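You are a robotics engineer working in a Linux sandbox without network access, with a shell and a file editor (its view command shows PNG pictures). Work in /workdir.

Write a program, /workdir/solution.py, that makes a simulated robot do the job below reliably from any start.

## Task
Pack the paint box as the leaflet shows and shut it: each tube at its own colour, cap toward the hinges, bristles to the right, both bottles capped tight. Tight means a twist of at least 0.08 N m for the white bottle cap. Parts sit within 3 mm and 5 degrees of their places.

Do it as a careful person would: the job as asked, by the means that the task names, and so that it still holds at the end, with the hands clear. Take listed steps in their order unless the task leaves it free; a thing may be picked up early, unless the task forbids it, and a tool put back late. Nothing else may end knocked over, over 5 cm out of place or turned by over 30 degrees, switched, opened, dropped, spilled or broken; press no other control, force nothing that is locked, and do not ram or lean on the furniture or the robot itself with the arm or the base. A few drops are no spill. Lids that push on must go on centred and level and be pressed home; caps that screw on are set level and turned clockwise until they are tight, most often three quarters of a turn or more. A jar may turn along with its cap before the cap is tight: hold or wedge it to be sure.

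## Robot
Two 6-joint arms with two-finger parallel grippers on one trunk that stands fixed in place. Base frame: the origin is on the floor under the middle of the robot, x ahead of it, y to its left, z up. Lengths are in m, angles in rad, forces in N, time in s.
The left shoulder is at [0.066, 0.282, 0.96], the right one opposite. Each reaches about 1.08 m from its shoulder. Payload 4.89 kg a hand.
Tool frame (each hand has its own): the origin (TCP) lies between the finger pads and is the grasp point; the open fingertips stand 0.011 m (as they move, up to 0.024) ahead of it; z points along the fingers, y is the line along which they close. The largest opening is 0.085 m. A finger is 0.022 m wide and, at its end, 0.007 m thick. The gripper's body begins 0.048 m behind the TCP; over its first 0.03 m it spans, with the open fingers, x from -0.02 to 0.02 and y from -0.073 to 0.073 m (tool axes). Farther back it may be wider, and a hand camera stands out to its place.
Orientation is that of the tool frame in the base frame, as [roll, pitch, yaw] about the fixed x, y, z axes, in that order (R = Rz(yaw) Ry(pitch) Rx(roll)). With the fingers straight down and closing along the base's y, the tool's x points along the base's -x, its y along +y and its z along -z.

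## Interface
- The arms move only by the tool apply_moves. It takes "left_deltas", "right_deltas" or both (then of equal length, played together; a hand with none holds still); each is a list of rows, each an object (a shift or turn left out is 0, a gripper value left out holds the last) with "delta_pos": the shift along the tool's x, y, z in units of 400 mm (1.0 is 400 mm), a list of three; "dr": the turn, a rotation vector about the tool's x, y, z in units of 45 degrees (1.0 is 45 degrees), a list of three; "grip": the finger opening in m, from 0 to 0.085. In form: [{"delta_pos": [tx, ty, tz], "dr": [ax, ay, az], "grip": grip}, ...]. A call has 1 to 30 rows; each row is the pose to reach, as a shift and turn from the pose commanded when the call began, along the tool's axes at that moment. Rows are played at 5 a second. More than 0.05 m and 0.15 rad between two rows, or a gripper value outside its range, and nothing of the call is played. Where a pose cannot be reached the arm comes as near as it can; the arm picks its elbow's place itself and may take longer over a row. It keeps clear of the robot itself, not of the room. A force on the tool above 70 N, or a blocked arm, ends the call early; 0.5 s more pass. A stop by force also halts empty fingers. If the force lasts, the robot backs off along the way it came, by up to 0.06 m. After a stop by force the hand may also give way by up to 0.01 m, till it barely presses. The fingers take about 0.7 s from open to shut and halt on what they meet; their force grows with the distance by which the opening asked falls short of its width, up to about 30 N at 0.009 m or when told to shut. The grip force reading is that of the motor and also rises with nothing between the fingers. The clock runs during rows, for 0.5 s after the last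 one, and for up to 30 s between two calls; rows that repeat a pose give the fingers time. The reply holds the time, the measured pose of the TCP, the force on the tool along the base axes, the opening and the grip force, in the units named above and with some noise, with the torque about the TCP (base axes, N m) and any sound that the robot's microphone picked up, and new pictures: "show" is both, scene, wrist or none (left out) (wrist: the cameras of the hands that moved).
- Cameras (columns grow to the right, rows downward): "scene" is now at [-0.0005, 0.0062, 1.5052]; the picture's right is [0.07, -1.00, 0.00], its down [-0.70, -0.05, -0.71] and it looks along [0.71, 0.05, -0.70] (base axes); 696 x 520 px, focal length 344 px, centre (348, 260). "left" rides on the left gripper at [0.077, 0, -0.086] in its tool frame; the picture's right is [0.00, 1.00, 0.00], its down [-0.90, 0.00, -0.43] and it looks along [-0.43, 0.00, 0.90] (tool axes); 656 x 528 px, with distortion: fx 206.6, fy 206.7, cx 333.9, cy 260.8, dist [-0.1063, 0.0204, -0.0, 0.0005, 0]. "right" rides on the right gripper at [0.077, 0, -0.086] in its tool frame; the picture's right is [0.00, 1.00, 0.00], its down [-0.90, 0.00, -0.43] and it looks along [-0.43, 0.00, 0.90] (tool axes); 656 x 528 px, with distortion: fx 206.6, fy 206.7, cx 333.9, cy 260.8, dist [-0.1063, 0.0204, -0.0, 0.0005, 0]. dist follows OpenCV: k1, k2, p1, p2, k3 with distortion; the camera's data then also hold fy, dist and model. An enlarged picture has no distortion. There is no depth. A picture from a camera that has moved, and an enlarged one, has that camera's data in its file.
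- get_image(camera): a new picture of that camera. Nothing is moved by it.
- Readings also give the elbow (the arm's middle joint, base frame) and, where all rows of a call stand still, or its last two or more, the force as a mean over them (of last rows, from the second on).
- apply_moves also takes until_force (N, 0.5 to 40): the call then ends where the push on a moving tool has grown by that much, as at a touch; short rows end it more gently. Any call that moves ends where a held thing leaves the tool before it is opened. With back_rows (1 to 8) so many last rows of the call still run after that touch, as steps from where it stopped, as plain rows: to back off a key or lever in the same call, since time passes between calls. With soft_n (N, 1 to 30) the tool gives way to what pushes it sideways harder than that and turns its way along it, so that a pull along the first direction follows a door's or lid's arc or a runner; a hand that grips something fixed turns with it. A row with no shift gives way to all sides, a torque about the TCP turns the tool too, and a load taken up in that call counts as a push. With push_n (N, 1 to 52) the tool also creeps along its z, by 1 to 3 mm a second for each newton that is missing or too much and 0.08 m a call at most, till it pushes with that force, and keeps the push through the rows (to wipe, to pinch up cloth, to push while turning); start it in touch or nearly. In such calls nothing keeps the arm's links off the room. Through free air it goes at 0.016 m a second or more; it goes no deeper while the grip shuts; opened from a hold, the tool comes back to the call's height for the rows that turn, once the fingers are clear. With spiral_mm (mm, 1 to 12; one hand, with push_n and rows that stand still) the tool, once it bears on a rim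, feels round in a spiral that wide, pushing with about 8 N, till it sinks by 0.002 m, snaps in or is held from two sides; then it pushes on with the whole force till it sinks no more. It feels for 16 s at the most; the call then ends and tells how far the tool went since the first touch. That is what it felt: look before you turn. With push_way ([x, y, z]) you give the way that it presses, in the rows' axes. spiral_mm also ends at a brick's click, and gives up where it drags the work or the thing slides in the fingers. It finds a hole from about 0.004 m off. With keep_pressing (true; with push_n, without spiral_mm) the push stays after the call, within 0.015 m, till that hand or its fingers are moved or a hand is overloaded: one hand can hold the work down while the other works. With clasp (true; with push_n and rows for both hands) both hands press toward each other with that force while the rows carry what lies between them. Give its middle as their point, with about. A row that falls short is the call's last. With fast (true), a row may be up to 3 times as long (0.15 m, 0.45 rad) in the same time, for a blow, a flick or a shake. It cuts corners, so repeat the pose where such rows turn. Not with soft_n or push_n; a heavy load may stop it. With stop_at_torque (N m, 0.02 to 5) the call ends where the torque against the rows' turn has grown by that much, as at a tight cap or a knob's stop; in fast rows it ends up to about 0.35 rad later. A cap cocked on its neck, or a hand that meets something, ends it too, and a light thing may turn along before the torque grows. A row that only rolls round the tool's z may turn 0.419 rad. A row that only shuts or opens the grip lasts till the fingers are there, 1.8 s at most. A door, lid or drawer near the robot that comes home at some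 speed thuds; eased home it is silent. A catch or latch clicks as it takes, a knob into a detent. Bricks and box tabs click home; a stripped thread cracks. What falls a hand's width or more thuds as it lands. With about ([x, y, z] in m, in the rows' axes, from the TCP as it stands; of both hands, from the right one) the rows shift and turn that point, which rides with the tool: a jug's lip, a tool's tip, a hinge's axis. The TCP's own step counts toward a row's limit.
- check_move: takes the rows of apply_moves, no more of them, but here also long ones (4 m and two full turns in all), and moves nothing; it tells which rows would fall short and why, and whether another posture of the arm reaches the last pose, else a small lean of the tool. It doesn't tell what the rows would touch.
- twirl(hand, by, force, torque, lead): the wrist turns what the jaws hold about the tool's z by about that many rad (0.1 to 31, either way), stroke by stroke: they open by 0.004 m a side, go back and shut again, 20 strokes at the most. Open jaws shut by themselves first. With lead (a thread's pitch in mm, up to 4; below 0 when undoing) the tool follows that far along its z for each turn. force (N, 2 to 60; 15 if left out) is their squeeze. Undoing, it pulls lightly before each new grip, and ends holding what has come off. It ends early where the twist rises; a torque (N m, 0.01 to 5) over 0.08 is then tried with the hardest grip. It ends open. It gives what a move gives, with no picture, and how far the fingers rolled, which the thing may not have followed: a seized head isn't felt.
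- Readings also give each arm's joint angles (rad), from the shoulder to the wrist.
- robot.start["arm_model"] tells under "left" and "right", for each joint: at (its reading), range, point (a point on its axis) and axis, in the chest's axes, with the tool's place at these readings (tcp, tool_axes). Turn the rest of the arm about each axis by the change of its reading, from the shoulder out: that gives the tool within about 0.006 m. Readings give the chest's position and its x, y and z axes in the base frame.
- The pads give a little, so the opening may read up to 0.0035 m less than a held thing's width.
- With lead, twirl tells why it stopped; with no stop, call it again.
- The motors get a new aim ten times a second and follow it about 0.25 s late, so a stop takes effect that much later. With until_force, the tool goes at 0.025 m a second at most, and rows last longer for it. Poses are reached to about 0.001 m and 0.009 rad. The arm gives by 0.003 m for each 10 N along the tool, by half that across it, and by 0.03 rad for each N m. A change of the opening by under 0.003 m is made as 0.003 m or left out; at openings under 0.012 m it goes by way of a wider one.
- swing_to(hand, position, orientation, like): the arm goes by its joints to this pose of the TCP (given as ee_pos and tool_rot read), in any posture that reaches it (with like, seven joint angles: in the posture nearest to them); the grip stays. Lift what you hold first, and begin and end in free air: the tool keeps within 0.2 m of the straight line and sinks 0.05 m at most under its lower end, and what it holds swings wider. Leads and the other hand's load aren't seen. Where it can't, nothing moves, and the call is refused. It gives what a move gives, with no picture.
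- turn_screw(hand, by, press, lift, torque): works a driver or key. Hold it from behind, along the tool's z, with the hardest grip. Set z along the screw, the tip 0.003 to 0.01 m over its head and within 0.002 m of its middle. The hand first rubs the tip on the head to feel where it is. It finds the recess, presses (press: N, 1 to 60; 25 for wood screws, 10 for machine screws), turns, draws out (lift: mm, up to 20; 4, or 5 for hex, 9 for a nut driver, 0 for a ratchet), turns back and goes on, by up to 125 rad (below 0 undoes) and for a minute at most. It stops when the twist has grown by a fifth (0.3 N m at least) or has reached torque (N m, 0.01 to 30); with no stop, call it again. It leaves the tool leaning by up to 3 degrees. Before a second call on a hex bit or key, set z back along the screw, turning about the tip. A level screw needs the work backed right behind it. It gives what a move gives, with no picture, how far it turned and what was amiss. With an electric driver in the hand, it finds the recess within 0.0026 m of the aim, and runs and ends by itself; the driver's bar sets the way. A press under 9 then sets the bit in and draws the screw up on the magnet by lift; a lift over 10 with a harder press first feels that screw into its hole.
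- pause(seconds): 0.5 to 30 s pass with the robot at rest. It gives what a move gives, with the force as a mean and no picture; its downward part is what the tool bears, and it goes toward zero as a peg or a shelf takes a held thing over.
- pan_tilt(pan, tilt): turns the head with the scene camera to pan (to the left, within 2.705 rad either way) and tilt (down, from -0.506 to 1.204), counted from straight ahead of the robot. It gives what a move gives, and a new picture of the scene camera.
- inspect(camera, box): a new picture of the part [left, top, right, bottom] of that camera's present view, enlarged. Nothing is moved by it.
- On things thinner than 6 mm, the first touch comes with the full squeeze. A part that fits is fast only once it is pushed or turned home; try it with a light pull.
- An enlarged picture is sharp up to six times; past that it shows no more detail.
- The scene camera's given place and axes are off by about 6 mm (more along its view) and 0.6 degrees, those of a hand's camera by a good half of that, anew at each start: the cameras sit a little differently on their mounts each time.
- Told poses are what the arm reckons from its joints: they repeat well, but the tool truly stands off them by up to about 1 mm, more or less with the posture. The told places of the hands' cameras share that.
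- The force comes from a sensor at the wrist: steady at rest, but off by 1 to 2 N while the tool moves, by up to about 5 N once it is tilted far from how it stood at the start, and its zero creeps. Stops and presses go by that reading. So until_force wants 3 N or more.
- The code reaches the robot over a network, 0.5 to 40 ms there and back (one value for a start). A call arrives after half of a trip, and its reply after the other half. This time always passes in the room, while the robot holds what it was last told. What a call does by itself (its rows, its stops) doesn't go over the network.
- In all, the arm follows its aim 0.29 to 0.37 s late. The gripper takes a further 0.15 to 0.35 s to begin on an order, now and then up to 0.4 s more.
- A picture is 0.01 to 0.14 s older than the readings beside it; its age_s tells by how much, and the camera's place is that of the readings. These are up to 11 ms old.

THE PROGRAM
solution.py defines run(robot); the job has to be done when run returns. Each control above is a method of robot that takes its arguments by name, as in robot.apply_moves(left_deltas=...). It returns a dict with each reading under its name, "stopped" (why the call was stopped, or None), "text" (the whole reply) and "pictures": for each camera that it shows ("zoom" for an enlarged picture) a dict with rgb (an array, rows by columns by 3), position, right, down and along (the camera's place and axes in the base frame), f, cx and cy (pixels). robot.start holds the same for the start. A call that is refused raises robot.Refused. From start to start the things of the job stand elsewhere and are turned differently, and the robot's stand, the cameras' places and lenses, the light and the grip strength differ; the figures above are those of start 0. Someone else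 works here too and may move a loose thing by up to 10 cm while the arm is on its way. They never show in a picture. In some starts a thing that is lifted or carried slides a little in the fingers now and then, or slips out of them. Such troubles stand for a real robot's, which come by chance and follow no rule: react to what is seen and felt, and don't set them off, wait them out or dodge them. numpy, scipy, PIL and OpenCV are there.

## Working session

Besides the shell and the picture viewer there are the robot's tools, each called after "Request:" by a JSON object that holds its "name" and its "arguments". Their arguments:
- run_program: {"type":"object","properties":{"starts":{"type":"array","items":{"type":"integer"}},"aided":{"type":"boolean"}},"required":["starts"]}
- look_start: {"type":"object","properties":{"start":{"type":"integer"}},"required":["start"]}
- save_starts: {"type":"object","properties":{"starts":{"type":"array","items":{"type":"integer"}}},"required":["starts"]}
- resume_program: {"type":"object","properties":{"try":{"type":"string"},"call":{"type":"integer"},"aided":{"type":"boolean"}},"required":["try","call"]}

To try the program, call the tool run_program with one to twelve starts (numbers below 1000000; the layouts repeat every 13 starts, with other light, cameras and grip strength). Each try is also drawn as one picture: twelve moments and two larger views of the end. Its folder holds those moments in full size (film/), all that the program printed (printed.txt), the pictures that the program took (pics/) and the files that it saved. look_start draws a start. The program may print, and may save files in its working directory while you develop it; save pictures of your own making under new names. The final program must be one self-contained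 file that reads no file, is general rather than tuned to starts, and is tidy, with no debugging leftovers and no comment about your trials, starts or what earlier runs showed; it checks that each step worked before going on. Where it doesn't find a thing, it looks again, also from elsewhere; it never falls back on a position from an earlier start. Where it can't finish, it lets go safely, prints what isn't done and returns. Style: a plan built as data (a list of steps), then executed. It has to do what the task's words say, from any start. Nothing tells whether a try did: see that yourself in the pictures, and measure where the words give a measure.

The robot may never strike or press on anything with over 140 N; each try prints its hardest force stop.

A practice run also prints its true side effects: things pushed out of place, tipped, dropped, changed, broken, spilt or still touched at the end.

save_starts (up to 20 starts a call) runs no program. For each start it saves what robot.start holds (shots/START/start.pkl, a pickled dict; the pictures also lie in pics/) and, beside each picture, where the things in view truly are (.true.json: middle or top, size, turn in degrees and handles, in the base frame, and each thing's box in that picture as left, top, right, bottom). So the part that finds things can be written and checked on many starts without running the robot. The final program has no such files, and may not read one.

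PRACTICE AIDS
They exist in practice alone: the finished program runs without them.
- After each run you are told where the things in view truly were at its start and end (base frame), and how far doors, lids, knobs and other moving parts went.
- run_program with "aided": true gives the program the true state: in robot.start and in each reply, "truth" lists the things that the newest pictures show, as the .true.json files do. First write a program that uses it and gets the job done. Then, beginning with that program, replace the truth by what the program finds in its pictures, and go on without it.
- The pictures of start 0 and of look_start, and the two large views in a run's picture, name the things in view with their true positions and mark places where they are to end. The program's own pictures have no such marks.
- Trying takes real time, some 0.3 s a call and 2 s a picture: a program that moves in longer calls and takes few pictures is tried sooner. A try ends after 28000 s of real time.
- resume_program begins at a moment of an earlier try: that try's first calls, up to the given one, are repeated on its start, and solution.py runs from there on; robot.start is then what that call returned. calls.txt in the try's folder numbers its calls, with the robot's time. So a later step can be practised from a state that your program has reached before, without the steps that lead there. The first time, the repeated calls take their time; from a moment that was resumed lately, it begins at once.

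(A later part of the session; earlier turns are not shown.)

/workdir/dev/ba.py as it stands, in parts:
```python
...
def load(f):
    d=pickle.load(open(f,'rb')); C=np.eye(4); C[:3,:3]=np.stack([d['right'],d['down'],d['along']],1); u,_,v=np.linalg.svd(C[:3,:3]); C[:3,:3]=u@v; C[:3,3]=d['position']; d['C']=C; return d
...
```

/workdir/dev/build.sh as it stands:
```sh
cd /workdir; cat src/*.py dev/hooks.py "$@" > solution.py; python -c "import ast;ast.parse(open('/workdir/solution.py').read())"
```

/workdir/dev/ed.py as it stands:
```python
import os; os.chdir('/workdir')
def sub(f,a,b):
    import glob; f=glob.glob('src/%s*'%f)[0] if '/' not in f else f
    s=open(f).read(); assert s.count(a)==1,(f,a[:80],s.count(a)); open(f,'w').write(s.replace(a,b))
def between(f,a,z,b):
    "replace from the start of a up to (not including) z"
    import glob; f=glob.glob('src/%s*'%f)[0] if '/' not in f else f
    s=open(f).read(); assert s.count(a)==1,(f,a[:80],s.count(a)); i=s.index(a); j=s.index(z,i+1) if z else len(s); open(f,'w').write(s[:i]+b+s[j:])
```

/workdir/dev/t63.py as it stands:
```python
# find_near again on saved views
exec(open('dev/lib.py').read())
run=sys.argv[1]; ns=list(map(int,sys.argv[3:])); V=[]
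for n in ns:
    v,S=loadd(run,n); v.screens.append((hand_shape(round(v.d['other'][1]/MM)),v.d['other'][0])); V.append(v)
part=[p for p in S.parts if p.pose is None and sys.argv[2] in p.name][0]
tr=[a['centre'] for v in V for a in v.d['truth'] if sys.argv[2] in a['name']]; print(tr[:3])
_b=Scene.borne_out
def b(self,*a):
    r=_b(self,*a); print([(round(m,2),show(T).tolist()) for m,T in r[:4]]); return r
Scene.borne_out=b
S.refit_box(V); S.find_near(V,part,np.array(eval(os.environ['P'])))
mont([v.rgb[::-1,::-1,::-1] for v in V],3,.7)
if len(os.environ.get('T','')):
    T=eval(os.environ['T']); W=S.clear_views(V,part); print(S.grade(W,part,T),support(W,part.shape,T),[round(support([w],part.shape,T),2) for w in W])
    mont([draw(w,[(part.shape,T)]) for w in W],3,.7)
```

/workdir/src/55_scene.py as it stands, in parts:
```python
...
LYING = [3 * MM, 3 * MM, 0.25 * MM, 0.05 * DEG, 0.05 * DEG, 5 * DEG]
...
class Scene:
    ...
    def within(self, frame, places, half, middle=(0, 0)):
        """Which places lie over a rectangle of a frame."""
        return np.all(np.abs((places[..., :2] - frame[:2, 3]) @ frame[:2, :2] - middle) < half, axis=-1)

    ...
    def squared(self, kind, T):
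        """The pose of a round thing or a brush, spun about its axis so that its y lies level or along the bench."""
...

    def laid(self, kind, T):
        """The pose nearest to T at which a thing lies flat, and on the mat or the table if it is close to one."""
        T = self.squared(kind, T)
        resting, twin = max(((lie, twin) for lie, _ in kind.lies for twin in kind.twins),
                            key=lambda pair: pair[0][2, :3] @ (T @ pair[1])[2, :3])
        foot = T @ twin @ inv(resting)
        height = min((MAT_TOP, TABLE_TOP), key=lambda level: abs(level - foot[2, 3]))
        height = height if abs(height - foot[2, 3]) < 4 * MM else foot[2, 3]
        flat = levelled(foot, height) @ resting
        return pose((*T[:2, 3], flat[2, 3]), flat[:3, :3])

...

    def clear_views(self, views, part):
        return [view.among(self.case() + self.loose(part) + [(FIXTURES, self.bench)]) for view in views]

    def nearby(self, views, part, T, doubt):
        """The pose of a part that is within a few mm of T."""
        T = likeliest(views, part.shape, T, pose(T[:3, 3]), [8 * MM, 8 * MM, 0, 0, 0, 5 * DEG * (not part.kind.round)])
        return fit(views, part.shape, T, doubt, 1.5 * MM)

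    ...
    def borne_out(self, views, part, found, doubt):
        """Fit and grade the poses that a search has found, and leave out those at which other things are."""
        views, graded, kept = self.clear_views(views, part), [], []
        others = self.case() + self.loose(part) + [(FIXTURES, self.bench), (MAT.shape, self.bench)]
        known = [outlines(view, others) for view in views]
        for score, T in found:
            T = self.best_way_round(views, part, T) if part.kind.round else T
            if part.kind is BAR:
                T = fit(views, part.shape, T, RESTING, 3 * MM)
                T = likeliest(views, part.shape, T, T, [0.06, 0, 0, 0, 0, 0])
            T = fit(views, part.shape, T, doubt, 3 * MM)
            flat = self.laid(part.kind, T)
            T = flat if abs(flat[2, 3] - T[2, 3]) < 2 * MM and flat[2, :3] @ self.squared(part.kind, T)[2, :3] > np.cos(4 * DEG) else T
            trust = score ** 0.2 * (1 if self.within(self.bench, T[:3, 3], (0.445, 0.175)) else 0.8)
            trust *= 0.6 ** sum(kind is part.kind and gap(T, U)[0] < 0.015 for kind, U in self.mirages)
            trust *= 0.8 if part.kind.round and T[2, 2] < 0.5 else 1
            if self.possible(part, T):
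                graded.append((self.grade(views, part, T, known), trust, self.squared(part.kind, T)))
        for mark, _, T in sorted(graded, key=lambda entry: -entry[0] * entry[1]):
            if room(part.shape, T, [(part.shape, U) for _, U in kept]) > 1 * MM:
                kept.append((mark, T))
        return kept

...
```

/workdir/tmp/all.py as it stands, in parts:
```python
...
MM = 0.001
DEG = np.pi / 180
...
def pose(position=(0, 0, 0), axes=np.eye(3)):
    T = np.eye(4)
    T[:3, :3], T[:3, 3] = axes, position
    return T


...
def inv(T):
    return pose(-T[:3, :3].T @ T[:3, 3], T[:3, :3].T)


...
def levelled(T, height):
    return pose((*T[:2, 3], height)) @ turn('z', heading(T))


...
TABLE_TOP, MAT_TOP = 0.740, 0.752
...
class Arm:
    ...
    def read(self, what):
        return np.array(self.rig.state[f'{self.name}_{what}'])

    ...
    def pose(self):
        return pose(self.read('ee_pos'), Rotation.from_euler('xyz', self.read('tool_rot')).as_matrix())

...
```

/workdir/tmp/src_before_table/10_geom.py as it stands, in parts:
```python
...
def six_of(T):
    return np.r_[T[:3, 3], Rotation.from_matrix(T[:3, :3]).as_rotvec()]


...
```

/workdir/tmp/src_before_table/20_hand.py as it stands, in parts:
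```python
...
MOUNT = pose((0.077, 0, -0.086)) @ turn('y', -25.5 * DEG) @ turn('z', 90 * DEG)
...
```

```bash
cd /workdir && cat tmp/o1 tmp/o2; cat > tmp/e.py <<'E'
exec(open('dev/ed.py').read())
between('55', '''    def laid(self, kind, T):''', '''    def clear_views''', '''    def ground(self, places):
        """The height of the mat or the table under these places."""
        return np.where(self.within(self.bench, places, (0.424, 0.154)), MAT_TOP, TABLE_TOP)

    def laid(self, kind, T):
        """The pose nearest to T at which a thing lies flat, and on the mat or the table unless it is well above them."""
        T = self.squared(kind, T)
        resting, twin = max(((lie, twin) for lie, _ in kind.lies for twin in kind.twins),
                            key=lambda pair: pair[0][2, :3] @ (T @ pair[1])[2, :3])
        foot = T @ twin @ inv(resting)
        height = min((MAT_TOP, TABLE_TOP), key=lambda level: abs(level - foot[2, 3]))
        height = max(height if abs(height - foot[2, 3]) < 4 * MM else foot[2, 3], self.ground(T[:3, 3]))
        flat = levelled(foot, height) @ resting
        return pose((*T[:2, 3], flat[2, 3]), flat[:3, :3])

    def grade(self, views, part, T, known=()):
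        """How well the views bear out a part at a pose, and not at all if it would be sunk in the mat or the table."""
        corners = part.corners(T)
        return grade(views, part.shape, T, part.paint, known) * np.all(corners[:, 2] > self.ground(corners) - 6 * MM)

''')
sub('55', '''            flat = self.laid(part.kind, T)
            T = flat if abs(flat[2, 3] - T[2, 3]) < 2 * MM and flat[2, :3] @ self.squared(part.kind, T)[2, :3] > np.cos(4 * DEG) else T
''', '''            flat = self.laid(part.kind, T)
            if 2 * MM < flat[2, 3] - T[2, 3] < 12 * MM:
                T = max((T, self.nearby(views, part, flat, LYING)), key=lambda U: self.grade(views, part, U))
            elif abs(flat[2, 3] - T[2, 3]) < 2 * MM and flat[2, :3] @ self.squared(part.kind, T)[2, :3] > np.cos(4 * DEG):
                T = flat
''')
E
python tmp/e.py; P="(.686,.027,.759)" python dev/t63.py runs/036_start50 bar 13 14 15; P="(.70,-.05,.759)" python dev/t63.py runs/036_start50 bar 17 18 19;  P="(.842,.317,.759)" python dev/t63.py runs/036_start51 bar 83 84 85; P="(.682,.117,.759)" python dev/t63.py runs/036_start47 bar 17 18 19
```

```text
036_start46 True [840.76  50.84 -90.03] mat 0.71 [0.1 0.  0. ] ['brush [40.  0.  1.]']
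036_start47 True [840.23 101.68 -90.2 ] mat 0.57 [ 0.2 -0.2  0. ] ['brush [39.  1. -0.]']
036_start49 True [841.22 -48.77 -90.16] mat 0.59 [0.1 0.  0. ] ['brush [39. -4. -3.]', 'divider [-4.  5.  0.]']
036_start50 True [839.78   0.68 -89.86] mat 0.59 [-0.2 -0.3  0. ] ['brush [39.  0. -1.]']
035_start40 True [841.06   1.38 -89.94] mat 0.64 [-0. -0.  0.] ['brush [40. -0. -0.]', 'keeper bar [-2. -2.  4.]', 'divider [-0.  1. -5.]']
035_start43 True [841.41 101.19 -90.11] mat 0.60 [-0.2  0.  -0. ] ['brush [40. -0.  1.]']
035_start44 True [840.94   1.67 -89.99] mat 0.55 [-0.3  0.  -0. ] ['brush [40.  1. -1.]', 'divider [ 0.  1. -5.]']
036_start51 True [841.38   2.03 -90.02] mat 0.72 [-0. -0.  0.] ['brush [40.  2.  0.]']
036_start52 True [841.52  51.57 -90.07] mat 0.55 [-1.5  0.1  0. ] ['brush [41. -1.  2.]', 'keeper bar [-0.  3. -4.]']
036_start54 True [840.69   1.03 -90.06] mat 0.76 [-0.  -0.2  0. ] ['brush [39.  0. -0.]']
036_start55 True [841.62   1.62 -90.1 ] mat 0.71 [-0.1  0.  -0. ] ['brush [40.  2. -0.]']
035_start45 True [841.12 -50.03 -90.16] mat 0.68 [ 0.1  0.  -0. ] ['brush [40. -0. -2.]']
035_start48 True [841.64   0.59 -90.15] mat 0.75 [-0.  0. -0.] ['brush [40. -1. -1.]']
[[0.697, -0.025, 0.759], [0.697, -0.025, 0.759], [0.697, -0.025, 0.759]]
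[(np.float64(0.64), [696.07, -25.77, 758.72, -0.01, -0.0, 88.74]), (np.float64(0.2), [655.9, 129.13, 751.41, -11.34, -2.09, 90.22]), (np.float64(0.0), [583.72, 24.1, 727.75, -23.44, 0.41, 89.58])]
[[0.697, -0.025, 0.759], [0.697, -0.025, 0.759], [0.697, -0.025, 0.759]]
[(np.float64(0.35), [695.41, -23.82, 758.62, -0.01, -0.01, 89.06]), (np.float64(0.23), [650.39, -25.9, 757.43, 15.37, -1.59, 90.3])]
[[0.843, 0.316, 0.759], [0.843, 0.316, 0.759], [0.843, 0.316, 0.759]]
[(np.float64(0.61), [844.31, 315.91, 756.75, -2.11, -0.17, 135.45]), (np.float64(0.3), [822.36, 454.33, 748.19, 27.86, 0.37, 0.41]), (np.float64(0.19), [996.93, 285.32, 746.98, 0.0, 0.0, 90.44]), (np.float64(0.19), [961.03, 285.46, 785.34, 83.51, -2.55, 92.25])]
[[0.685, 0.116, 0.759], [0.685, 0.116, 0.759], [0.685, 0.116, 0.759]]
[(np.float64(0.6), [684.16, 115.73, 758.43, -0.02, 0.01, 88.37]), (np.float64(0.13), [656.65, 129.41, 746.0, 90.0, 0.0, 89.98]), (np.float64(0.11), [666.45, 140.71, 770.11, 94.83, -2.04, 89.74])]
```

```bash
cd /workdir && sed -i 's/places, (0.424, 0.154)), MAT_TOP/places, (0.42, 0.15)), MAT_TOP/' src/55_scene.py && sh dev/build.sh
```

```text
(no output)
```

Request:
{"name": "run_program", "arguments": {"starts": [50,51,53,60,61,63,64,76], "aided": true}}

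```text
start 50: the program ran to its end; ended at 1309 s after 720 calls; force stops 0; side effects: none; picture: runs/037_start50/film.png
truly, at the start (base frame, m): walnut paint box middle [0.871, 0.023, 0.771], turned 87.0 degrees; small white paint tube middle [0.9, 0.361, 0.758], turned -86.0 degrees; small yellow paint tube middle [0.759, 0.302, 0.758], turned -86.0 degrees; small ochre paint tube middle [0.898, 0.239, 0.758], turned -91.0 degrees; small orange paint tube middle [0.761, 0.424, 0.758], turned -96.0 degrees; small crimson paint tube middle [0.899, 0.299, 0.758], turned -96.0 degrees; small violet paint tube middle [0.758, 0.241, 0.758], turned -96.0 degrees; small blue paint tube middle [0.76, 0.363, 0.758], turned -91.0 degrees; small umber paint tube middle [0.901, 0.422, 0.758], turned -91.0 degrees; tube keeper bar middle [0.686, 0.027, 0.759], turned -91.0 degrees; box divider middle [0.907, -0.372, 0.767], turned -91.0 degrees; box dipper middle [0.937, -0.317, 0.767], turned -96.0 degrees; square medium bottle middle [0.91, -0.2, 0.777], turned -76.0 degrees; square medium bottle middle [0.934, -0.252, 0.777], turned -91.0 degrees; short black brush middle [0.699, -0.278, 0.768], turned -91.0 degrees; short black brush middle [0.739, -0.279, 0.768], turned -91.0 degrees
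truly, at the end (base frame, m): walnut paint box middle [0.841, 0.025, 0.771], turned -91.0 degrees; small white paint tube middle [0.888, 0.149, 0.764], turned -93.0 degrees; small yellow paint tube middle [0.888, 0.114, 0.764], turned -91.0 degrees; small ochre paint tube middle [0.888, 0.079, 0.764], turned -91.0 degrees; small orange paint tube middle [0.887, 0.042, 0.764], turned -91.0 degrees; small crimson paint tube middle [0.886, 0.006, 0.764], turned -91.0 degrees; small violet paint tube middle [0.886, -0.03, 0.764], turned -91.0 degrees; small blue paint tube middle [0.885, -0.066, 0.764], turned -92.0 degrees; small umber paint tube middle [0.885, -0.102, 0.764], turned -92.0 degrees; tube keeper bar middle [0.853, 0.024, 0.781], turned -91.0 degrees; short black brush middle [0.814, 0.098, 0.782], turned -91.0 degrees; short black brush middle [0.761, 0.099, 0.782], turned -91.0 degrees; short black brush middle [0.787, 0.099, 0.782], turned -91.0 degrees
there is no way to move the keeper bar
there is no way to move the keeper bar
there is no way to move the keeper bar
there is no way to move the keeper bar
there is no way to move the keeper bar
there is no way to move the keeper bar
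there is no way to move the keeper bar
the keeper bar is not where it was

start 51: the program ran to its end; ended at 648 s after 412 calls; force stops 0; side effects: paints divider is still touched; picture: runs/037_start51/film.png
truly, at the start (base frame, m): walnut paint box middle [0.868, -0.008, 0.771], turned 91.0 degrees; small white paint tube middle [0.89, 0.351, 0.758], turned -85.0 degrees; small yellow paint tube middle [0.75, 0.29, 0.758], turned -85.0 degrees; small ochre paint tube middle [0.89, 0.229, 0.758], turned -90.0 degrees; small orange paint tube middle [0.749, 0.412, 0.758], turned -95.0 degrees; small crimson paint tube middle [0.89, 0.29, 0.758], turned -95.0 degrees; small violet paint tube middle [0.75, 0.229, 0.758], turned -95.0 degrees; small blue paint tube middle [0.75, 0.351, 0.758], turned -90.0 degrees; small umber paint tube middle [0.889, 0.412, 0.758], turned -90.0 degrees; tube keeper bar middle [0.649, -0.002, 0.756], turned 74.0 degrees; box divider middle [0.911, -0.381, 0.767], turned -90.0 degrees; box dipper middle [0.621, -0.328, 0.755], turned 67.0 degrees; square medium bottle middle [0.935, -0.201, 0.777], turned -90.0 degrees; square medium bottle middle [0.948, -0.304, 0.777], turned 52.0 degrees; short black brush middle [0.7, -0.291, 0.768], turned -90.0 degrees; short black brush middle [0.74, -0.291, 0.768], turned -90.0 degrees
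truly, at the end (base frame, m): walnut paint box middle [0.833, 0.013, 0.771], turned -90.0 degrees; small white paint tube middle [0.878, 0.139, 0.764], turned -90.0 degrees; small yellow paint tube middle [0.878, 0.103, 0.764], turned -89.0 degrees; small ochre paint tube middle [0.878, 0.068, 0.764], turned -90.0 degrees; small orange paint tube middle [0.879, 0.032, 0.764], turned -89.0 degrees; small crimson paint tube middle [0.879, -0.003, 0.764], turned -89.0 degrees; small violet paint tube middle [0.878, -0.04, 0.764], turned -90.0 degrees; small blue paint tube middle [0.879, -0.076, 0.764], turned -90.0 degrees; small umber paint tube middle [0.88, -0.112, 0.764], turned -90.0 degrees; tube keeper bar middle [0.846, 0.014, 0.781], turned 90.0 degrees; box divider middle [0.636, 0.025, 0.971], turned 90.0 degrees; box dipper middle [0.621, -0.328, 0.755], turned 67.0 degrees; square medium bottle middle [0.632, -0.237, 0.765], turned 0.0 degrees; square medium bottle middle [0.95, -0.301, 0.777], turned 52.0 degrees; short black brush middle [0.703, -0.29, 0.769], turned -90.0 degrees; short black brush middle [0.743, -0.289, 0.769], turned -90.0 degrees
the left arm was stopped: fell short
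the right arm was stopped: fell short
the right arm was stopped: fell short
Stopped, as the divider is not in its place. Not done: slide the divider in; stand the dipper in its socket; stand a bottle in its socket; stand a bottle in its socket; screw a cap on tight; screw a cap on tight; lay a brush in the racks; lay a brush in the racks; lay a brush in the racks; shut the lid
Could not stand back, as the left hand is not empty.

start 53: the program ran to its end; ended at 467 s after 316 calls; force stops 0; side effects: none; picture: runs/037_start53/film.png
truly, at the start (base frame, m): walnut paint box middle [0.822, 0.012, 0.771], turned -91.0 degrees; small white paint tube middle [0.891, 0.347, 0.758], turned -86.0 degrees; small yellow paint tube middle [0.75, 0.29, 0.758], turned -86.0 degrees; small ochre paint tube middle [0.888, 0.225, 0.758], turned -91.0 degrees; small orange paint tube middle [0.753, 0.412, 0.758], turned -96.0 degrees; small crimson paint tube middle [0.89, 0.286, 0.758], turned -96.0 degrees; small violet paint tube middle [0.748, 0.229, 0.758], turned -96.0 degrees; small blue paint tube middle [0.751, 0.351, 0.758], turned -91.0 degrees; small umber paint tube middle [0.909, 0.46, 0.746], turned 105.0 degrees; tube keeper bar middle [0.663, 0.101, 0.759], turned -93.0 degrees; box divider middle [0.893, -0.385, 0.767], turned -91.0 degrees; box dipper middle [0.936, -0.472, 0.755], turned 53.0 degrees; square medium bottle middle [0.902, -0.219, 0.777], turned -121.0 degrees; square medium bottle middle [0.91, -0.324, 0.777], turned -166.0 degrees; short black brush middle [0.685, -0.29, 0.768], turned -91.0 degrees; short black brush middle [0.725, -0.291, 0.768], turned -91.0 degrees
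truly, at the end (base frame, m): walnut paint box middle [0.822, 0.012, 0.771], turned -91.0 degrees; small white paint tube middle [0.871, 0.137, 0.764], turned -91.0 degrees; small yellow paint tube middle [0.871, 0.101, 0.764], turned -91.0 degrees; small ochre paint tube middle [0.869, 0.065, 0.764], turned -92.0 degrees; small orange paint tube middle [0.868, 0.028, 0.764], turned -91.0 degrees; small crimson paint tube middle [0.868, -0.007, 0.764], turned -91.0 degrees; small violet paint tube middle [0.868, -0.043, 0.764], turned -92.0 degrees; small blue paint tube middle [0.866, -0.079, 0.764], turned -92.0 degrees; small umber paint tube middle [0.909, 0.46, 0.746], turned 105.0 degrees; tube keeper bar middle [0.663, 0.101, 0.759], turned -93.0 degrees; box divider middle [0.893, -0.385, 0.767], turned -91.0 degrees; box dipper middle [0.936, -0.472, 0.755], turned 53.0 degrees; square medium bottle middle [0.902, -0.219, 0.777], turned -121.0 degrees; square medium bottle middle [0.91, -0.324, 0.777], turned -166.0 degrees; short black brush middle [0.685, -0.29, 0.768], turned -91.0 degrees; short black brush middle [0.725, -0.291, 0.768], turned -91.0 degrees
easured one
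the left arm was stopped: stopped in row 3 (left hand): the arm was blocked (forearm on something outside); the commanded pose is now the measured one
the left arm was stopped: stopped in row 3 (left hand): the arm was blocked (forearm on something outside); the commanded pose is now the measured one
the left arm was stopped: stopped in row 3 (left hand): the arm was blocked (forearm on something outside); the commanded pose is now the measured one
the left arm was stopped: stopped in row 3 (left hand): the arm was blocked (forearm on something outside); the commanded pose is now the measured one
the left arm was stopped: stopped in row 3 (left hand): the arm was blocked (forearm on something outside); the commanded pose is now the measured one
the left arm was stopped: stopped in row 3 (left hand): the arm was blocked (forearm on something outside); the commanded pose is now the measured one
the left arm was stopped: stopped in row 3 (left hand): the arm was blocked (forearm on something outside); the commanded pose is now the measured one
the left arm was stopped: stopped in row 3 (left hand): the arm was blocked (forearm on something outside); the commanded pose is now the measured one
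the left arm was stopped: stopped in row 3 (left hand): the arm was blocked (forearm on something outside); the commanded pose is now the measured one
the left arm was stopped: stopped in row 3 (left hand): the arm was blocked (forearm on something outside); the commanded pose is now the measured one
the left arm was stopped: stopped in row 3 (left hand): the arm was blocked (forearm on something outside); the commanded pose is now the measured one
the left arm was stopped: stopped in row 3 (left hand): the arm was blocked (forearm on something outside); the commanded pose is now the measured one
the left arm was stopped: stopped in row 3 (left hand): the arm was blocked (forearm on something outside); the commanded pose is now the measured one
the left arm was stopped: stopped in row 3 (left hand): the arm was blocked (forearm on something outside); the commanded pose is now the measured one
Stopped, as the umber tube is not in its place. Not done: lay the umber tube in its slot; lay the keeper bar over the tubes; slide the divider in; stand the dipper in its socket; stand a bottle in its socket; stand a bottle in its socket; screw a cap on tight; screw a cap on tight; lay a brush in the racks; lay a brush in the racks; lay a brush in the racks; shut the lid

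start 60: the program ran to its end; ended at 714 s after 377 calls; force stops 0; side effects: none; picture: runs/037_start60/film.png
truly, at the start (base frame, m): walnut paint box middle [0.848, 0.098, 0.771], turned 93.0 degrees; small white paint tube middle [0.899, 0.448, 0.758], turned -86.0 degrees; small yellow paint tube middle [0.758, 0.39, 0.758], turned -86.0 degrees; small ochre paint tube middle [0.896, 0.326, 0.758], turned -91.0 degrees; small orange paint tube middle [0.76, 0.512, 0.758], turned -96.0 degrees; small crimson paint tube middle [0.898, 0.387, 0.758], turned -96.0 degrees; small violet paint tube middle [0.756, 0.329, 0.758], turned -96.0 degrees; small blue paint tube middle [0.759, 0.451, 0.758], turned -91.0 degrees; small umber paint tube middle [0.9, 0.509, 0.758], turned -91.0 degrees; tube keeper bar middle [0.683, 0.116, 0.759], turned -91.0 degrees; box divider middle [0.901, -0.285, 0.767], turned -91.0 degrees; box dipper middle [0.895, -0.23, 0.767], turned -27.0 degrees; square medium bottle middle [1.03, -0.096, 0.756], turned -65.0 degrees; square medium bottle middle [0.908, -0.168, 0.777], turned 158.0 degrees; short black brush middle [0.694, -0.19, 0.768], turned -91.0 degrees; short black brush middle [0.734, -0.191, 0.768], turned -91.0 degrees
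truly, at the end (base frame, m): walnut paint box middle [0.836, 0.112, 0.771], turned -92.0 degrees; small white paint tube middle [0.893, 0.237, 0.777], turned -93.0 degrees; small yellow paint tube middle [0.758, 0.391, 0.758], turned -86.0 degrees; small ochre paint tube middle [0.897, 0.328, 0.758], turned -91.0 degrees; small orange paint tube middle [0.76, 0.513, 0.758], turned -96.0 degrees; small crimson paint tube middle [0.898, 0.389, 0.758], turned -96.0 degrees; small violet paint tube middle [0.757, 0.33, 0.758], turned -96.0 degrees; small blue paint tube middle [0.759, 0.452, 0.758], turned -91.0 degrees; small umber paint tube middle [0.9, 0.511, 0.758], turned -91.0 degrees; tube keeper bar middle [0.588, -0.138, 0.747], turned -90.0 degrees; box divider middle [0.904, -0.282, 0.767], turned -91.0 degrees; box dipper middle [0.897, -0.227, 0.767], turned -27.0 degrees; square medium bottle middle [1.03, -0.096, 0.756], turned -65.0 degrees; square medium bottle middle [0.91, -0.166, 0.777], turned 159.0 degrees; short black brush middle [0.696, -0.188, 0.769], turned -91.0 degrees; short black brush middle [0.736, -0.189, 0.769], turned -91.0 degrees
the white tube is not seen in the fingers
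the fingers did not close on the white tube
the white tube is not seen in the fingers
the fingers did not close on the white tube
there is no way to move the white tube
the white tube is not where it was
there is no way to move the white tube
the white tube is not where it was
Stopped, as the white tube is not in its place. Not done: lay the white tube in its slot; lay the yellow tube in its slot; lay the ochre tube in its slot; lay the orange tube in its slot; lay the crimson tube in its slot; lay the violet tube in its slot; lay the blue tube in its slot; lay the umber tube in its slot; lay the keeper bar over the tubes; slide the divider in; stand the dipper in its socket; stand a bottle in its socket; stand a bottle in its socket; screw a cap on tight; screw a cap on tight; lay a brush in the racks; lay a brush in the racks; lay a brush in the racks; shut the lid

start 61: the program ran to its end; ended at 969 s after 474 calls; force stops 0; side effects: none; picture: runs/037_start61/film.png
truly, at the start (base frame, m): walnut paint box middle [0.834, 0.009, 0.771], turned -91.0 degrees; small white paint tube middle [0.902, 0.344, 0.758], turned -86.0 degrees; small yellow paint tube middle [0.761, 0.286, 0.758], turned -86.0 degrees; small ochre paint tube middle [0.899, 0.222, 0.758], turned -91.0 degrees; small orange paint tube middle [0.763, 0.408, 0.758], turned -96.0 degrees; small crimson paint tube middle [0.901, 0.283, 0.758], turned -96.0 degrees; small violet paint tube middle [0.759, 0.225, 0.758], turned -96.0 degrees; small blue paint tube middle [0.762, 0.347, 0.758], turned -91.0 degrees; small umber paint tube middle [0.903, 0.405, 0.758], turned -91.0 degrees; tube keeper bar middle [0.66, -0.029, 0.757], turned -102.0 degrees; box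 divider middle [0.906, -0.388, 0.767], turned -91.0 degrees; box dipper middle [0.807, -0.439, 0.76], turned 24.0 degrees; square medium bottle middle [0.935, -0.208, 0.777], turned -91.0 degrees; square medium bottle middle [0.974, -0.279, 0.777], turned -34.0 degrees; short black brush middle [0.698, -0.293, 0.768], turned -91.0 degrees; short black brush middle [0.738, -0.294, 0.768], turned -91.0 degrees
truly, at the end (base frame, m): walnut paint box middle [0.836, 0.009, 0.771], turned -91.0 degrees; small white paint tube middle [0.885, 0.135, 0.764], turned -92.0 degrees; small yellow paint tube middle [0.884, 0.098, 0.764], turned -91.0 degrees; small ochre paint tube middle [0.882, 0.062, 0.764], turned -90.0 degrees; small orange paint tube middle [0.883, 0.025, 0.764], turned -91.0 degrees; small crimson paint tube middle [0.882, -0.01, 0.764], turned -91.0 degrees; small violet paint tube middle [0.882, -0.046, 0.764], turned -91.0 degrees; small blue paint tube middle [0.882, -0.082, 0.764], turned -91.0 degrees; small umber paint tube middle [0.88, -0.117, 0.764], turned -91.0 degrees; tube keeper bar middle [0.85, 0.009, 0.781], turned 89.0 degrees; box divider middle [0.782, -0.001, 0.773], turned -91.0 degrees; box dipper middle [0.807, -0.439, 0.76], turned 19.0 degrees; square medium bottle middle [0.938, -0.208, 0.777], turned -91.0 degrees; square medium bottle middle [0.977, -0.279, 0.777], turned -33.0 degrees; short black brush middle [0.703, -0.295, 0.769], turned -100.0 degrees; short black brush middle [0.741, -0.295, 0.769], turned -91.0 degrees
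the dipper is not where it was
the dipper is not where it was
solution.py:2189: UserWarning: Gimbal lock detected. Setting third angle to zero since it is not possible to uniquely determine all angles.
  if after: after(self, r, memo, *a, **k)
the dipper is not where it was
the dipper is not where it was
the dipper is not where it was
the dipper is not where it was
the fingers did not close on the dipper
the dipper is not where it was
the dipper is not where it was
the dipper is not where it was
Stopped, as the dipper is not in its place. Not done: stand the dipper in its socket; stand a bottle in its socket; stand a bottle in its socket; screw a cap on tight; screw a cap on tight; lay a brush in the racks; lay a brush in the racks; lay a brush in the racks; shut the lid

start 63: the program ran to its end; ended at 376 s after 129 calls; force stops 0; side effects: none; picture: runs/037_start63/film.png
truly, at the start (base frame, m): walnut paint box middle [0.871, 0.023, 0.771], turned 87.0 degrees; small white paint tube middle [0.9, 0.361, 0.758], turned -86.0 degrees; small yellow paint tube middle [0.759, 0.302, 0.758], turned -86.0 degrees; small ochre paint tube middle [0.898, 0.239, 0.758], turned -91.0 degrees; small orange paint tube middle [0.761, 0.424, 0.758], turned -96.0 degrees; small crimson paint tube middle [0.899, 0.299, 0.758], turned -96.0 degrees; small violet paint tube middle [0.758, 0.241, 0.758], turned -96.0 degrees; small blue paint tube middle [0.76, 0.363, 0.758], turned -91.0 degrees; small umber paint tube middle [0.901, 0.422, 0.758], turned -91.0 degrees; tube keeper bar middle [0.686, 0.027, 0.759], turned -91.0 degrees; box divider middle [0.907, -0.372, 0.767], turned -91.0 degrees; box dipper middle [0.937, -0.317, 0.767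], turned -96.0 degrees; square medium bottle middle [0.91, -0.2, 0.777], turned -76.0 degrees; square medium bottle middle [0.934, -0.252, 0.777], turned -91.0 degrees; short black brush middle [0.699, -0.278, 0.768], turned -91.0 degrees; short black brush middle [0.739, -0.279, 0.768], turned -91.0 degrees
truly, at the end (base frame, m): walnut paint box middle [0.871, 0.023, 0.771], turned 87.0 degrees; small white paint tube middle [0.9, 0.361, 0.758], turned -86.0 degrees; small yellow paint tube middle [0.759, 0.302, 0.758], turned -86.0 degrees; small ochre paint tube middle [0.898, 0.239, 0.758], turned -91.0 degrees; small orange paint tube middle [0.761, 0.424, 0.758], turned -96.0 degrees; small crimson paint tube middle [0.899, 0.3, 0.758], turned -96.0 degrees; small violet paint tube middle [0.758, 0.241, 0.758], turned -96.0 degrees; small blue paint tube middle [0.76, 0.363, 0.758], turned -91.0 degrees; small umber paint tube middle [0.901, 0.422, 0.758], turned -91.0 degrees; tube keeper bar middle [0.643, -0.001, 0.747], turned -90.0 degrees; box divider middle [0.907, -0.372, 0.767], turned -91.0 degrees; box dipper middle [0.937, -0.317, 0.767], turned -96.0 degrees; square medium bottle middle [0.91, -0.2, 0.777], turned -76.0 degrees; square medium bottle middle [0.934, -0.252, 0.777], turned -91.0 degrees; short black brush middle [0.699, -0.278, 0.768], turned -91.0 degrees; short black brush middle [0.739, -0.279, 0.768], turned -91.0 degrees
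there is no way to move the keeper bar
there is no way to move the keeper bar
there is no way to move the keeper bar
there is no way to move the keeper bar
there is no way to move the keeper bar
there is no way to move the keeper bar
there is no way to move the keeper bar
there is no way to move the keeper bar
Stopped, as the box does not face the robot. Not done: turn the box to face the robot; lay the white tube in its slot; lay the yellow tube in its slot; lay the ochre tube in its slot; lay the orange tube in its slot; lay the crimson tube in its slot; lay the violet tube in its slot; lay the blue tube in its slot; lay the umber tube in its slot; lay the keeper bar over the tubes; slide the divider in; stand the dipper in its socket; stand a bottle in its socket; stand a bottle in its socket; screw a cap on tight; screw a cap on tight; lay a brush in the racks; lay a brush in the racks; lay a brush in the racks; shut the lid

start 64: the program ran to its end; ended at 338 s after 170 calls; force stops 0; side effects: none; picture: runs/037_start64/film.png
truly, at the start (base frame, m): walnut paint box middle [0.868, -0.007, 0.771], turned 91.0 degrees; small white paint tube middle [0.889, 0.352, 0.758], turned -85.0 degrees; small yellow paint tube middle [0.75, 0.29, 0.758], turned -85.0 degrees; small ochre paint tube middle [0.89, 0.23, 0.758], turned -90.0 degrees; small orange paint tube middle [0.749, 0.412, 0.758], turned -95.0 degrees; small crimson paint tube middle [0.89, 0.291, 0.758], turned -95.0 degrees; small violet paint tube middle [0.75, 0.229, 0.758], turned -95.0 degrees; small blue paint tube middle [0.749, 0.351, 0.758], turned -90.0 degrees; small umber paint tube middle [0.889, 0.413, 0.758], turned -90.0 degrees; tube keeper bar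 middle [0.649, -0.002, 0.756], turned 74.0 degrees; box divider middle [0.911, -0.38, 0.767], turned -90.0 degrees; box dipper middle [0.621, -0.328, 0.755], turned 67.0 degrees; square medium bottle middle [0.935, -0.2, 0.777], turned -90.0 degrees; square medium bottle middle [0.949, -0.303, 0.777], turned 52.0 degrees; short black brush middle [0.701, -0.291, 0.768], turned -90.0 degrees; short black brush middle [0.741, -0.291, 0.768], turned -90.0 degrees
truly, at the end (base frame, m): walnut paint box middle [0.832, 0.014, 0.771], turned -90.0 degrees; small white paint tube middle [0.889, 0.354, 0.758], turned -85.0 degrees; small yellow paint tube middle [0.749, 0.292, 0.758], turned -85.0 degrees; small ochre paint tube middle [0.89, 0.232, 0.758], turned -90.0 degrees; small orange paint tube middle [0.748, 0.414, 0.758], turned -95.0 degrees; small crimson paint tube middle [0.889, 0.293, 0.758], turned -95.0 degrees; small violet paint tube middle [0.75, 0.231, 0.758], turned -95.0 degrees; small blue paint tube middle [0.749, 0.353, 0.758], turned -90.0 degrees; small umber paint tube middle [0.888, 0.415, 0.758], turned -90.0 degrees; tube keeper bar middle [0.626, 0.36, 0.747], turned -89.0 degrees; box divider middle [0.914, -0.378, 0.767], turned -90.0 degrees; box dipper middle [0.621, -0.328, 0.755], turned 67.0 degrees; square medium bottle middle [0.631, -0.239, 0.765], turned -180.0 degrees; square medium bottle middle [0.951, -0.301, 0.777], turned 53.0 degrees; short black brush middle [0.703, -0.289, 0.769], turned -90.0 degrees; short black brush middle [0.743, -0.289, 0.769], turned -90.0 degrees
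the box is not clearly seen
the lid has fallen shut
the lid has fallen shut
the lid has fallen shut
the lid has fallen shut
the lid has fallen shut
the lid has fallen shut
the lid has fallen shut
the lid has fallen shut
the lid has fallen shut
the lid has fallen shut
the lid has fallen shut
the lid has fallen shut
the lid has fallen shut
the lid has fallen shut
the lid has fallen shut
the lid has fallen shut
the lid has fallen shut
the lid has fallen shut
the lid has fallen shut
the lid has fallen shut
the lid has fallen shut
the lid has fallen shut
the lid has fallen shut
the lid has fallen shut
Stopped, as the white tube is not in its place. Not done: lay the white tube in its slot; lay the yellow tube in its slot; lay the ochre tube in its slot; lay the orange tube in its slot; lay the crimson tube in its slot; lay the violet tube in its slot; lay the blue tube in its slot; lay the umber tube in its slot; lay the keeper bar over the tubes; slide the divider in; stand the dipper in its socket; stand a bottle in its socket; stand a bottle in its socket; screw a cap on tight; screw a cap on tight; lay a brush in the racks; lay a brush in the racks; lay a brush in the racks; shut the lid

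start 76: the program ran to its end; ended at 1672 s after 984 calls; force stops 0; side effects: none; picture: runs/037_start76/film.png
truly, at the start (base frame, m): walnut paint box middle [0.871, 0.023, 0.771], turned 87.0 degrees; small white paint tube middle [0.9, 0.361, 0.758], turned -86.0 degrees; small yellow paint tube middle [0.759, 0.302, 0.758], turned -86.0 degrees; small ochre paint tube middle [0.898, 0.239, 0.758], turned -91.0 degrees; small orange paint tube middle [0.761, 0.424, 0.758], turned -96.0 degrees; small crimson paint tube middle [0.899, 0.299, 0.758], turned -96.0 degrees; small violet paint tube middle [0.758, 0.241, 0.758], turned -96.0 degrees; small blue paint tube middle [0.76, 0.363, 0.758], turned -91.0 degrees; small umber paint tube middle [0.901, 0.422, 0.758], turned -91.0 degrees; tube keeper bar middle [0.686, 0.027, 0.759], turned -91.0 degrees; box divider middle [0.907, -0.372, 0.767], turned -91.0 degrees; box dipper middle [0.937, -0.317, 0.767], turned -96.0 degrees; square medium bottle middle [0.91, -0.2, 0.777], turned -76.0 degrees; square medium bottle middle [0.934, -0.252, 0.777], turned -91.0 degrees; short black brush middle [0.699, -0.278, 0.768], turned -91.0 degrees; short black brush middle [0.739, -0.279, 0.768], turned -91.0 degrees
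truly, at the end (base frame, m): walnut paint box middle [0.84, 0.024, 0.771], turned -91.0 degrees; small white paint tube middle [0.889, 0.149, 0.764], turned -91.0 degrees; small yellow paint tube middle [0.888, 0.113, 0.764], turned -91.0 degrees; small ochre paint tube middle [0.887, 0.077, 0.764], turned -91.0 degrees; small orange paint tube middle [0.887, 0.041, 0.764], turned -91.0 degrees; small crimson paint tube middle [0.886, 0.005, 0.764], turned -91.0 degrees; small violet paint tube middle [0.885, -0.031, 0.764], turned -91.0 degrees; small blue paint tube middle [0.884, -0.067, 0.764], turned -91.0 degrees; small umber paint tube middle [0.886, -0.103, 0.764], turned -92.0 degrees; tube keeper bar middle [0.853, 0.024, 0.781], turned 89.0 degrees; box divider middle [0.786, 0.015, 0.773], turned -92.0 degrees; box dipper middle [0.786, -0.015, 0.773], turned -41.0 degrees; square medium bottle middle [0.784, -0.058, 0.783], turned 91.0 degrees; square medium bottle middle [0.783, -0.104, 0.783], turned 0.0 degrees; short black brush middle [0.847, -0.346, 0.757], turned -136.0 degrees; short black brush middle [0.74, -0.278, 0.769], turned -91.0 degrees
there is no way to move the keeper bar
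the ochre tube did not go in
the keeper bar is not where it was
the keeper bar did not go in
the keeper bar did not go in
the bottle did not go in
there is no way to move the cap
there is no way to move the cap
Stopped, as the brush is not in its place. Not done: lay a brush in the racks; lay a brush in the racks; lay a brush in the racks; shut the lid
```

```bash
cd /workdir && for s in 64 60 50 51 76; do echo "## $s"; grep -v "feel\|jaws\|play" runs/037_start$s/log.txt | awk '/slid/{n=NR} {l[NR]=$0} /== step 3|TROUBLE the lid/{exit} END{for(i=n;i<=NR&&i<n+16;i++)print l[i]}' | cut -c1-150; python - $s <<'E'
import pickle,sys,numpy as np
exec(open('src/10_geom.py').read()+open('src/20_hand.py').read())
np.set_printoptions(precision=2,suppress=True)
for n in (1,2):
  R=pickle.load(open('runs/037_start%s/s0%d.pkl'%(sys.argv[1],n),'rb')); print([ (lambda s:np.r_[s[:3]*1000,s[3:]/DEG])(six_of(inv(MOUNT)@a[1])) for a in R['arms']])
E
done
```

```text
## 64
  242/121   slid [ 0.6  8.6 -1.2 -0.   0.  -0.6]
  257/132   table True [30, 44, 44, 44] [839.8   6.5 -89.8] [824.4  12.2 -89.8]
  257/132   box v28 False [0. 0. 0. 0. 0. 0.]
  257/132 TROUBLE the box is not clearly seen [62, 62] [39, 40]
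  285/145   table True [69, 69, 69, 69] [838.7   3.5 -90. ] [822.9  16.9 -89.5]
  285/145   box v34 True [-0.4  1.5 -1.   0.   0.   1. ]
  285/145   lid v34 -1.18 [0, 38, 0]
  285/145   found v34
  285/145 == step 2 lay the white tube in its slot
  285/145 TROUBLE the lid has fallen shut [62, 62] [38, 0]
[array([ 5.38,  0.2 , -1.37,  0.  , -0.05, -0.11]), array([ 1.78,  2.18, -3.02, -0.54,  0.32, -0.03])]
[array([ 5.11,  0.23, -1.43,  0.02,  0.03, -0.28]), array([ 2.1 ,  2.39, -2.9 , -0.46,  0.24,  0.1 ])]
## 60
  236/116   slid [ 0.2 10.2 -1.1  0.  -0.  -0.3]
  250/127   table True [12, 55, 55, 55] [847.7 104.4 -90.3] [831.6 118.5 -91.1]
  250/127   box v32 True [-1.3  3.3 -0.5  0.  -0.   0.2]
  250/127   lid v32 94.8 [58, 31, 58]
  250/127   found v32
  250/127 == step 2 lay the white tube in its slot
  250/127 route white tube 1s l(0.93,0.45) y4 l0/-5 o12 c0.0 | l(0.91,0.24) y-2 l-0/-5 o3 c0.9
  271/132   settled v34 white tube [26, 46, 46] [-5.7 -0.1  4.4 -3.5 -2.5  0.1]
  271/132     err [1.2 4.1 5. ]
  296/150 route white tube 0s l(0.91,0.24) y-2 l-0/-5 o3 c1.0
  300/152   box v35 True [-1.3 -4.3  4.7  0.   0.  -0. ]
  300/153 TROUBLE the white tube is not seen in the fingers [46, 46] [32, 32]
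  314/162   box v39 False [0. 0. 0. 0. 0. 0.]
  314/162   find_near v39 white tube [17, 17, 17, 19] False 
  331/171   box v43 True [ 0.7  4.4 -5.9 -0.  -0.  -0.1]
  331/171   found v43 ('white tube', [897.0, 459.0, 764.0])
[array([-2.88, -1.18,  6.62,  0.08, -0.44,  0.17]), array([-4.12, -3.78, -1.13, -0.14,  0.03,  0.08])]
[array([ 0.68,  1.7 ,  1.09,  0.35, -0.27,  0.31]), array([-1.22, -1.22,  1.84, -0.25, -0.08,  0.08])]
## 50
  473/180   slid [-0.9 12.3 -1.  -0.  -0.  -0. ]
  486/191   table True [12, 61, 61, 61] [841.1   2.4 -90. ] [828.6  24.6 -90.9]
  486/191   box v61 True [ 0.7  0.2  0.7 -0.  -0.   0.2]
  486/191   lid v61 95.72 [59, 31, 59]
  486/191   found v61
  486/191 == step 2 lay the white tube in its slot
  486/191 route white tube 1s l(0.93,0.36) y4 l0/-5 o12 c0.0 | l(0.91,0.15) y-1 l-0/-5 o3 c1.0
  508/196   settled v63 white tube [84, 84, 83] [-1.6 -1.6 -0.5 -0.   0.1  0.6]
  508/196     err [ 0.6 -0.8 -0.1]
  517/202 route white tube 0s l(0.91,0.15) y-1 l0/-5 o3 c1.0
  520/204   box v64 True [-0.2  0.1 -0.8  0.   0.  -0.1]
  520/205   load v65 [72, 73] [-0.1  0.4 -0.  -0.1 -0.   0.4] err [ 0.7 -0.3  0.1]
  522/207   box v66 True [ 0.2 -0.4 -0.1  0.  -0.  -0.1]
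  522/208   load v67 [78, 78] [ 0.  -0.1 -0.1 -0.  -0.   0.1] err [ 0.4 -0.3 -0.5]
  532/216   box v68 True [ 0.2  0.1 -0.8  0.  -0.  -0. ]
  532/216 seated white tube True [80] [ 1.4  0.1  0.5  0.1 -0.2 -1.6] err [ 0.5 -0.5 -0.2]
[array([-0.06, -2.81,  1.86, -0.35,  0.21,  0.36]), array([ 1.19,  0.36,  2.06, -0.14, -0.05, -0.17])]
[array([ 0.15, -2.76,  1.61, -0.28,  0.11,  0.36]), array([ 1.51,  0.19,  2.11, -0.24, -0.17, -0.07])]
## 51
  242/114   slid [ 0.4  7.6 -0.6  0.  -0.   0.2]
  255/125   table True [16, 41, 41, 41] [851.4   5.3 -89.8] [825.3  16.7 -89.7]
  255/125   box v28 True [ 0.6  0.  -1.1  0.   0.   0.3]
  255/125   lid v28 97.5 [56, 29, 56]
  255/125   found v28
  255/125 == step 2 lay the white tube in its slot
  255/125 route white tube 1s l(0.91,0.35) y5 l0/-5 o12 c0.0 | l(0.90,0.14) y0 l0/-5 o3 c0.9
  274/130   settled v30 white tube [83, 83, 82] [-2.4  0.7 -0.4 -0.   0.1  0.4]
  274/130     err [ 0.2 -0.1  0.3]
  282/136 route white tube 0s l(0.90,0.14) y0 l-0/-5 o3 c0.9
  286/138   box v31 True [ 0.4 -0.4  1.  -0.  -0.  -0.1]
  286/139   load v32 [71, 75] [ 0.   0.1  0.4 -0.  -0.   0.2] err [ 0.4  0.1 -0.2]
  288/141   box v33 True [-0.   0.1 -0.2  0.  -0.   0. ]
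  288/142   load v34 [65, 65] [ 0.  -0.  -0.1 -0.   0.   0.1] err [0.9 0.5 0.7]
  297/150   box v35 True [ 0.3 -0.3 -0.6 -0.  -0.  -0.1]
  297/150 seated white tube True [80] [ 1.   0.7  0.5  0.1  0.1 -0. ] err [ 0.8 -0.  -0. ]
[array([ 1.29, -0.06, -0.82, -0.07, -0.1 , -0.06]), array([-0.33, -1.83, -7.56,  0.41,  0.02, -0.39])]
[array([ 1.48,  0.07, -1.  ,  0.01, -0.19, -0.06]), array([-0.7 ,  0.32, -0.95, -0.23,  0.13, -0.29])]
## 76
  242/108   slid [-0.3 11.7 -0.8 -0.  -0.  -0.2]
  254/119   table True [11, 56, 56, 56] [845.4   0.6 -90. ] [833.   22.8 -90.8]
  254/119   box v29 True [ 1.7  2.6 -0.3  0.  -0.   0.4]
  254/119   lid v29 95.21 [55, 30, 55]
  254/119   found v29
  254/119 == step 2 lay the white tube in its slot
  254/119 route white tube 1s l(0.92,0.36) y4 l0/-5 o12 c0.0 | l(0.91,0.15) y-1 l-0/-5 o3 c1.0
  276/124   settled v31 white tube [59, 83, 83] [ 1.2  2.5 -3.  -0.7 -1.6 -0.1]
  276/124     err [ 4.1 -1.7 -2. ]
  291/135 route white tube 0s l(0.91,0.15) y-1 l-0/-5 o3 c1.0
  294/137   box v32 True [ 0.7  0.5 -1.8 -0.   0.  -0.3]
  294/138   load v33 [58, 69] [ 0.5 -1.4 -0.1 -0.4 -0.4  1.3] err [ 3.1 -1.6 -2.5]
  296/140   box v34 True [-0.1 -0.1  0.3  0.  -0.   0. ]
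  296/141   load v35 [76, 80] [-0.1 -0.1  0.2  0.  -0.   0.3] err [ 2.7 -1.8 -1.2]
  306/149   box v36 True [ 0.5  0.3 -1.2  0.  -0.  -0.1]
  306/149 seated white tube True [81] [0.6 1.  0.  0.3 0.1 0.2] err [ 3.6 -1.5 -2.5]
[array([ 3.11, -2.85, -2.29, -0.08, -0.01, -0.33]), array([ 2.42, -0.76, -5.52, -0.18,  0.01, -0.04])]
[array([ 1.5 , -1.83,  1.19, -0.26, -0.17, -0.3 ]), array([-0.03,  0.11, -1.73, -0.44,  0.3 , -0.1 ])]
```

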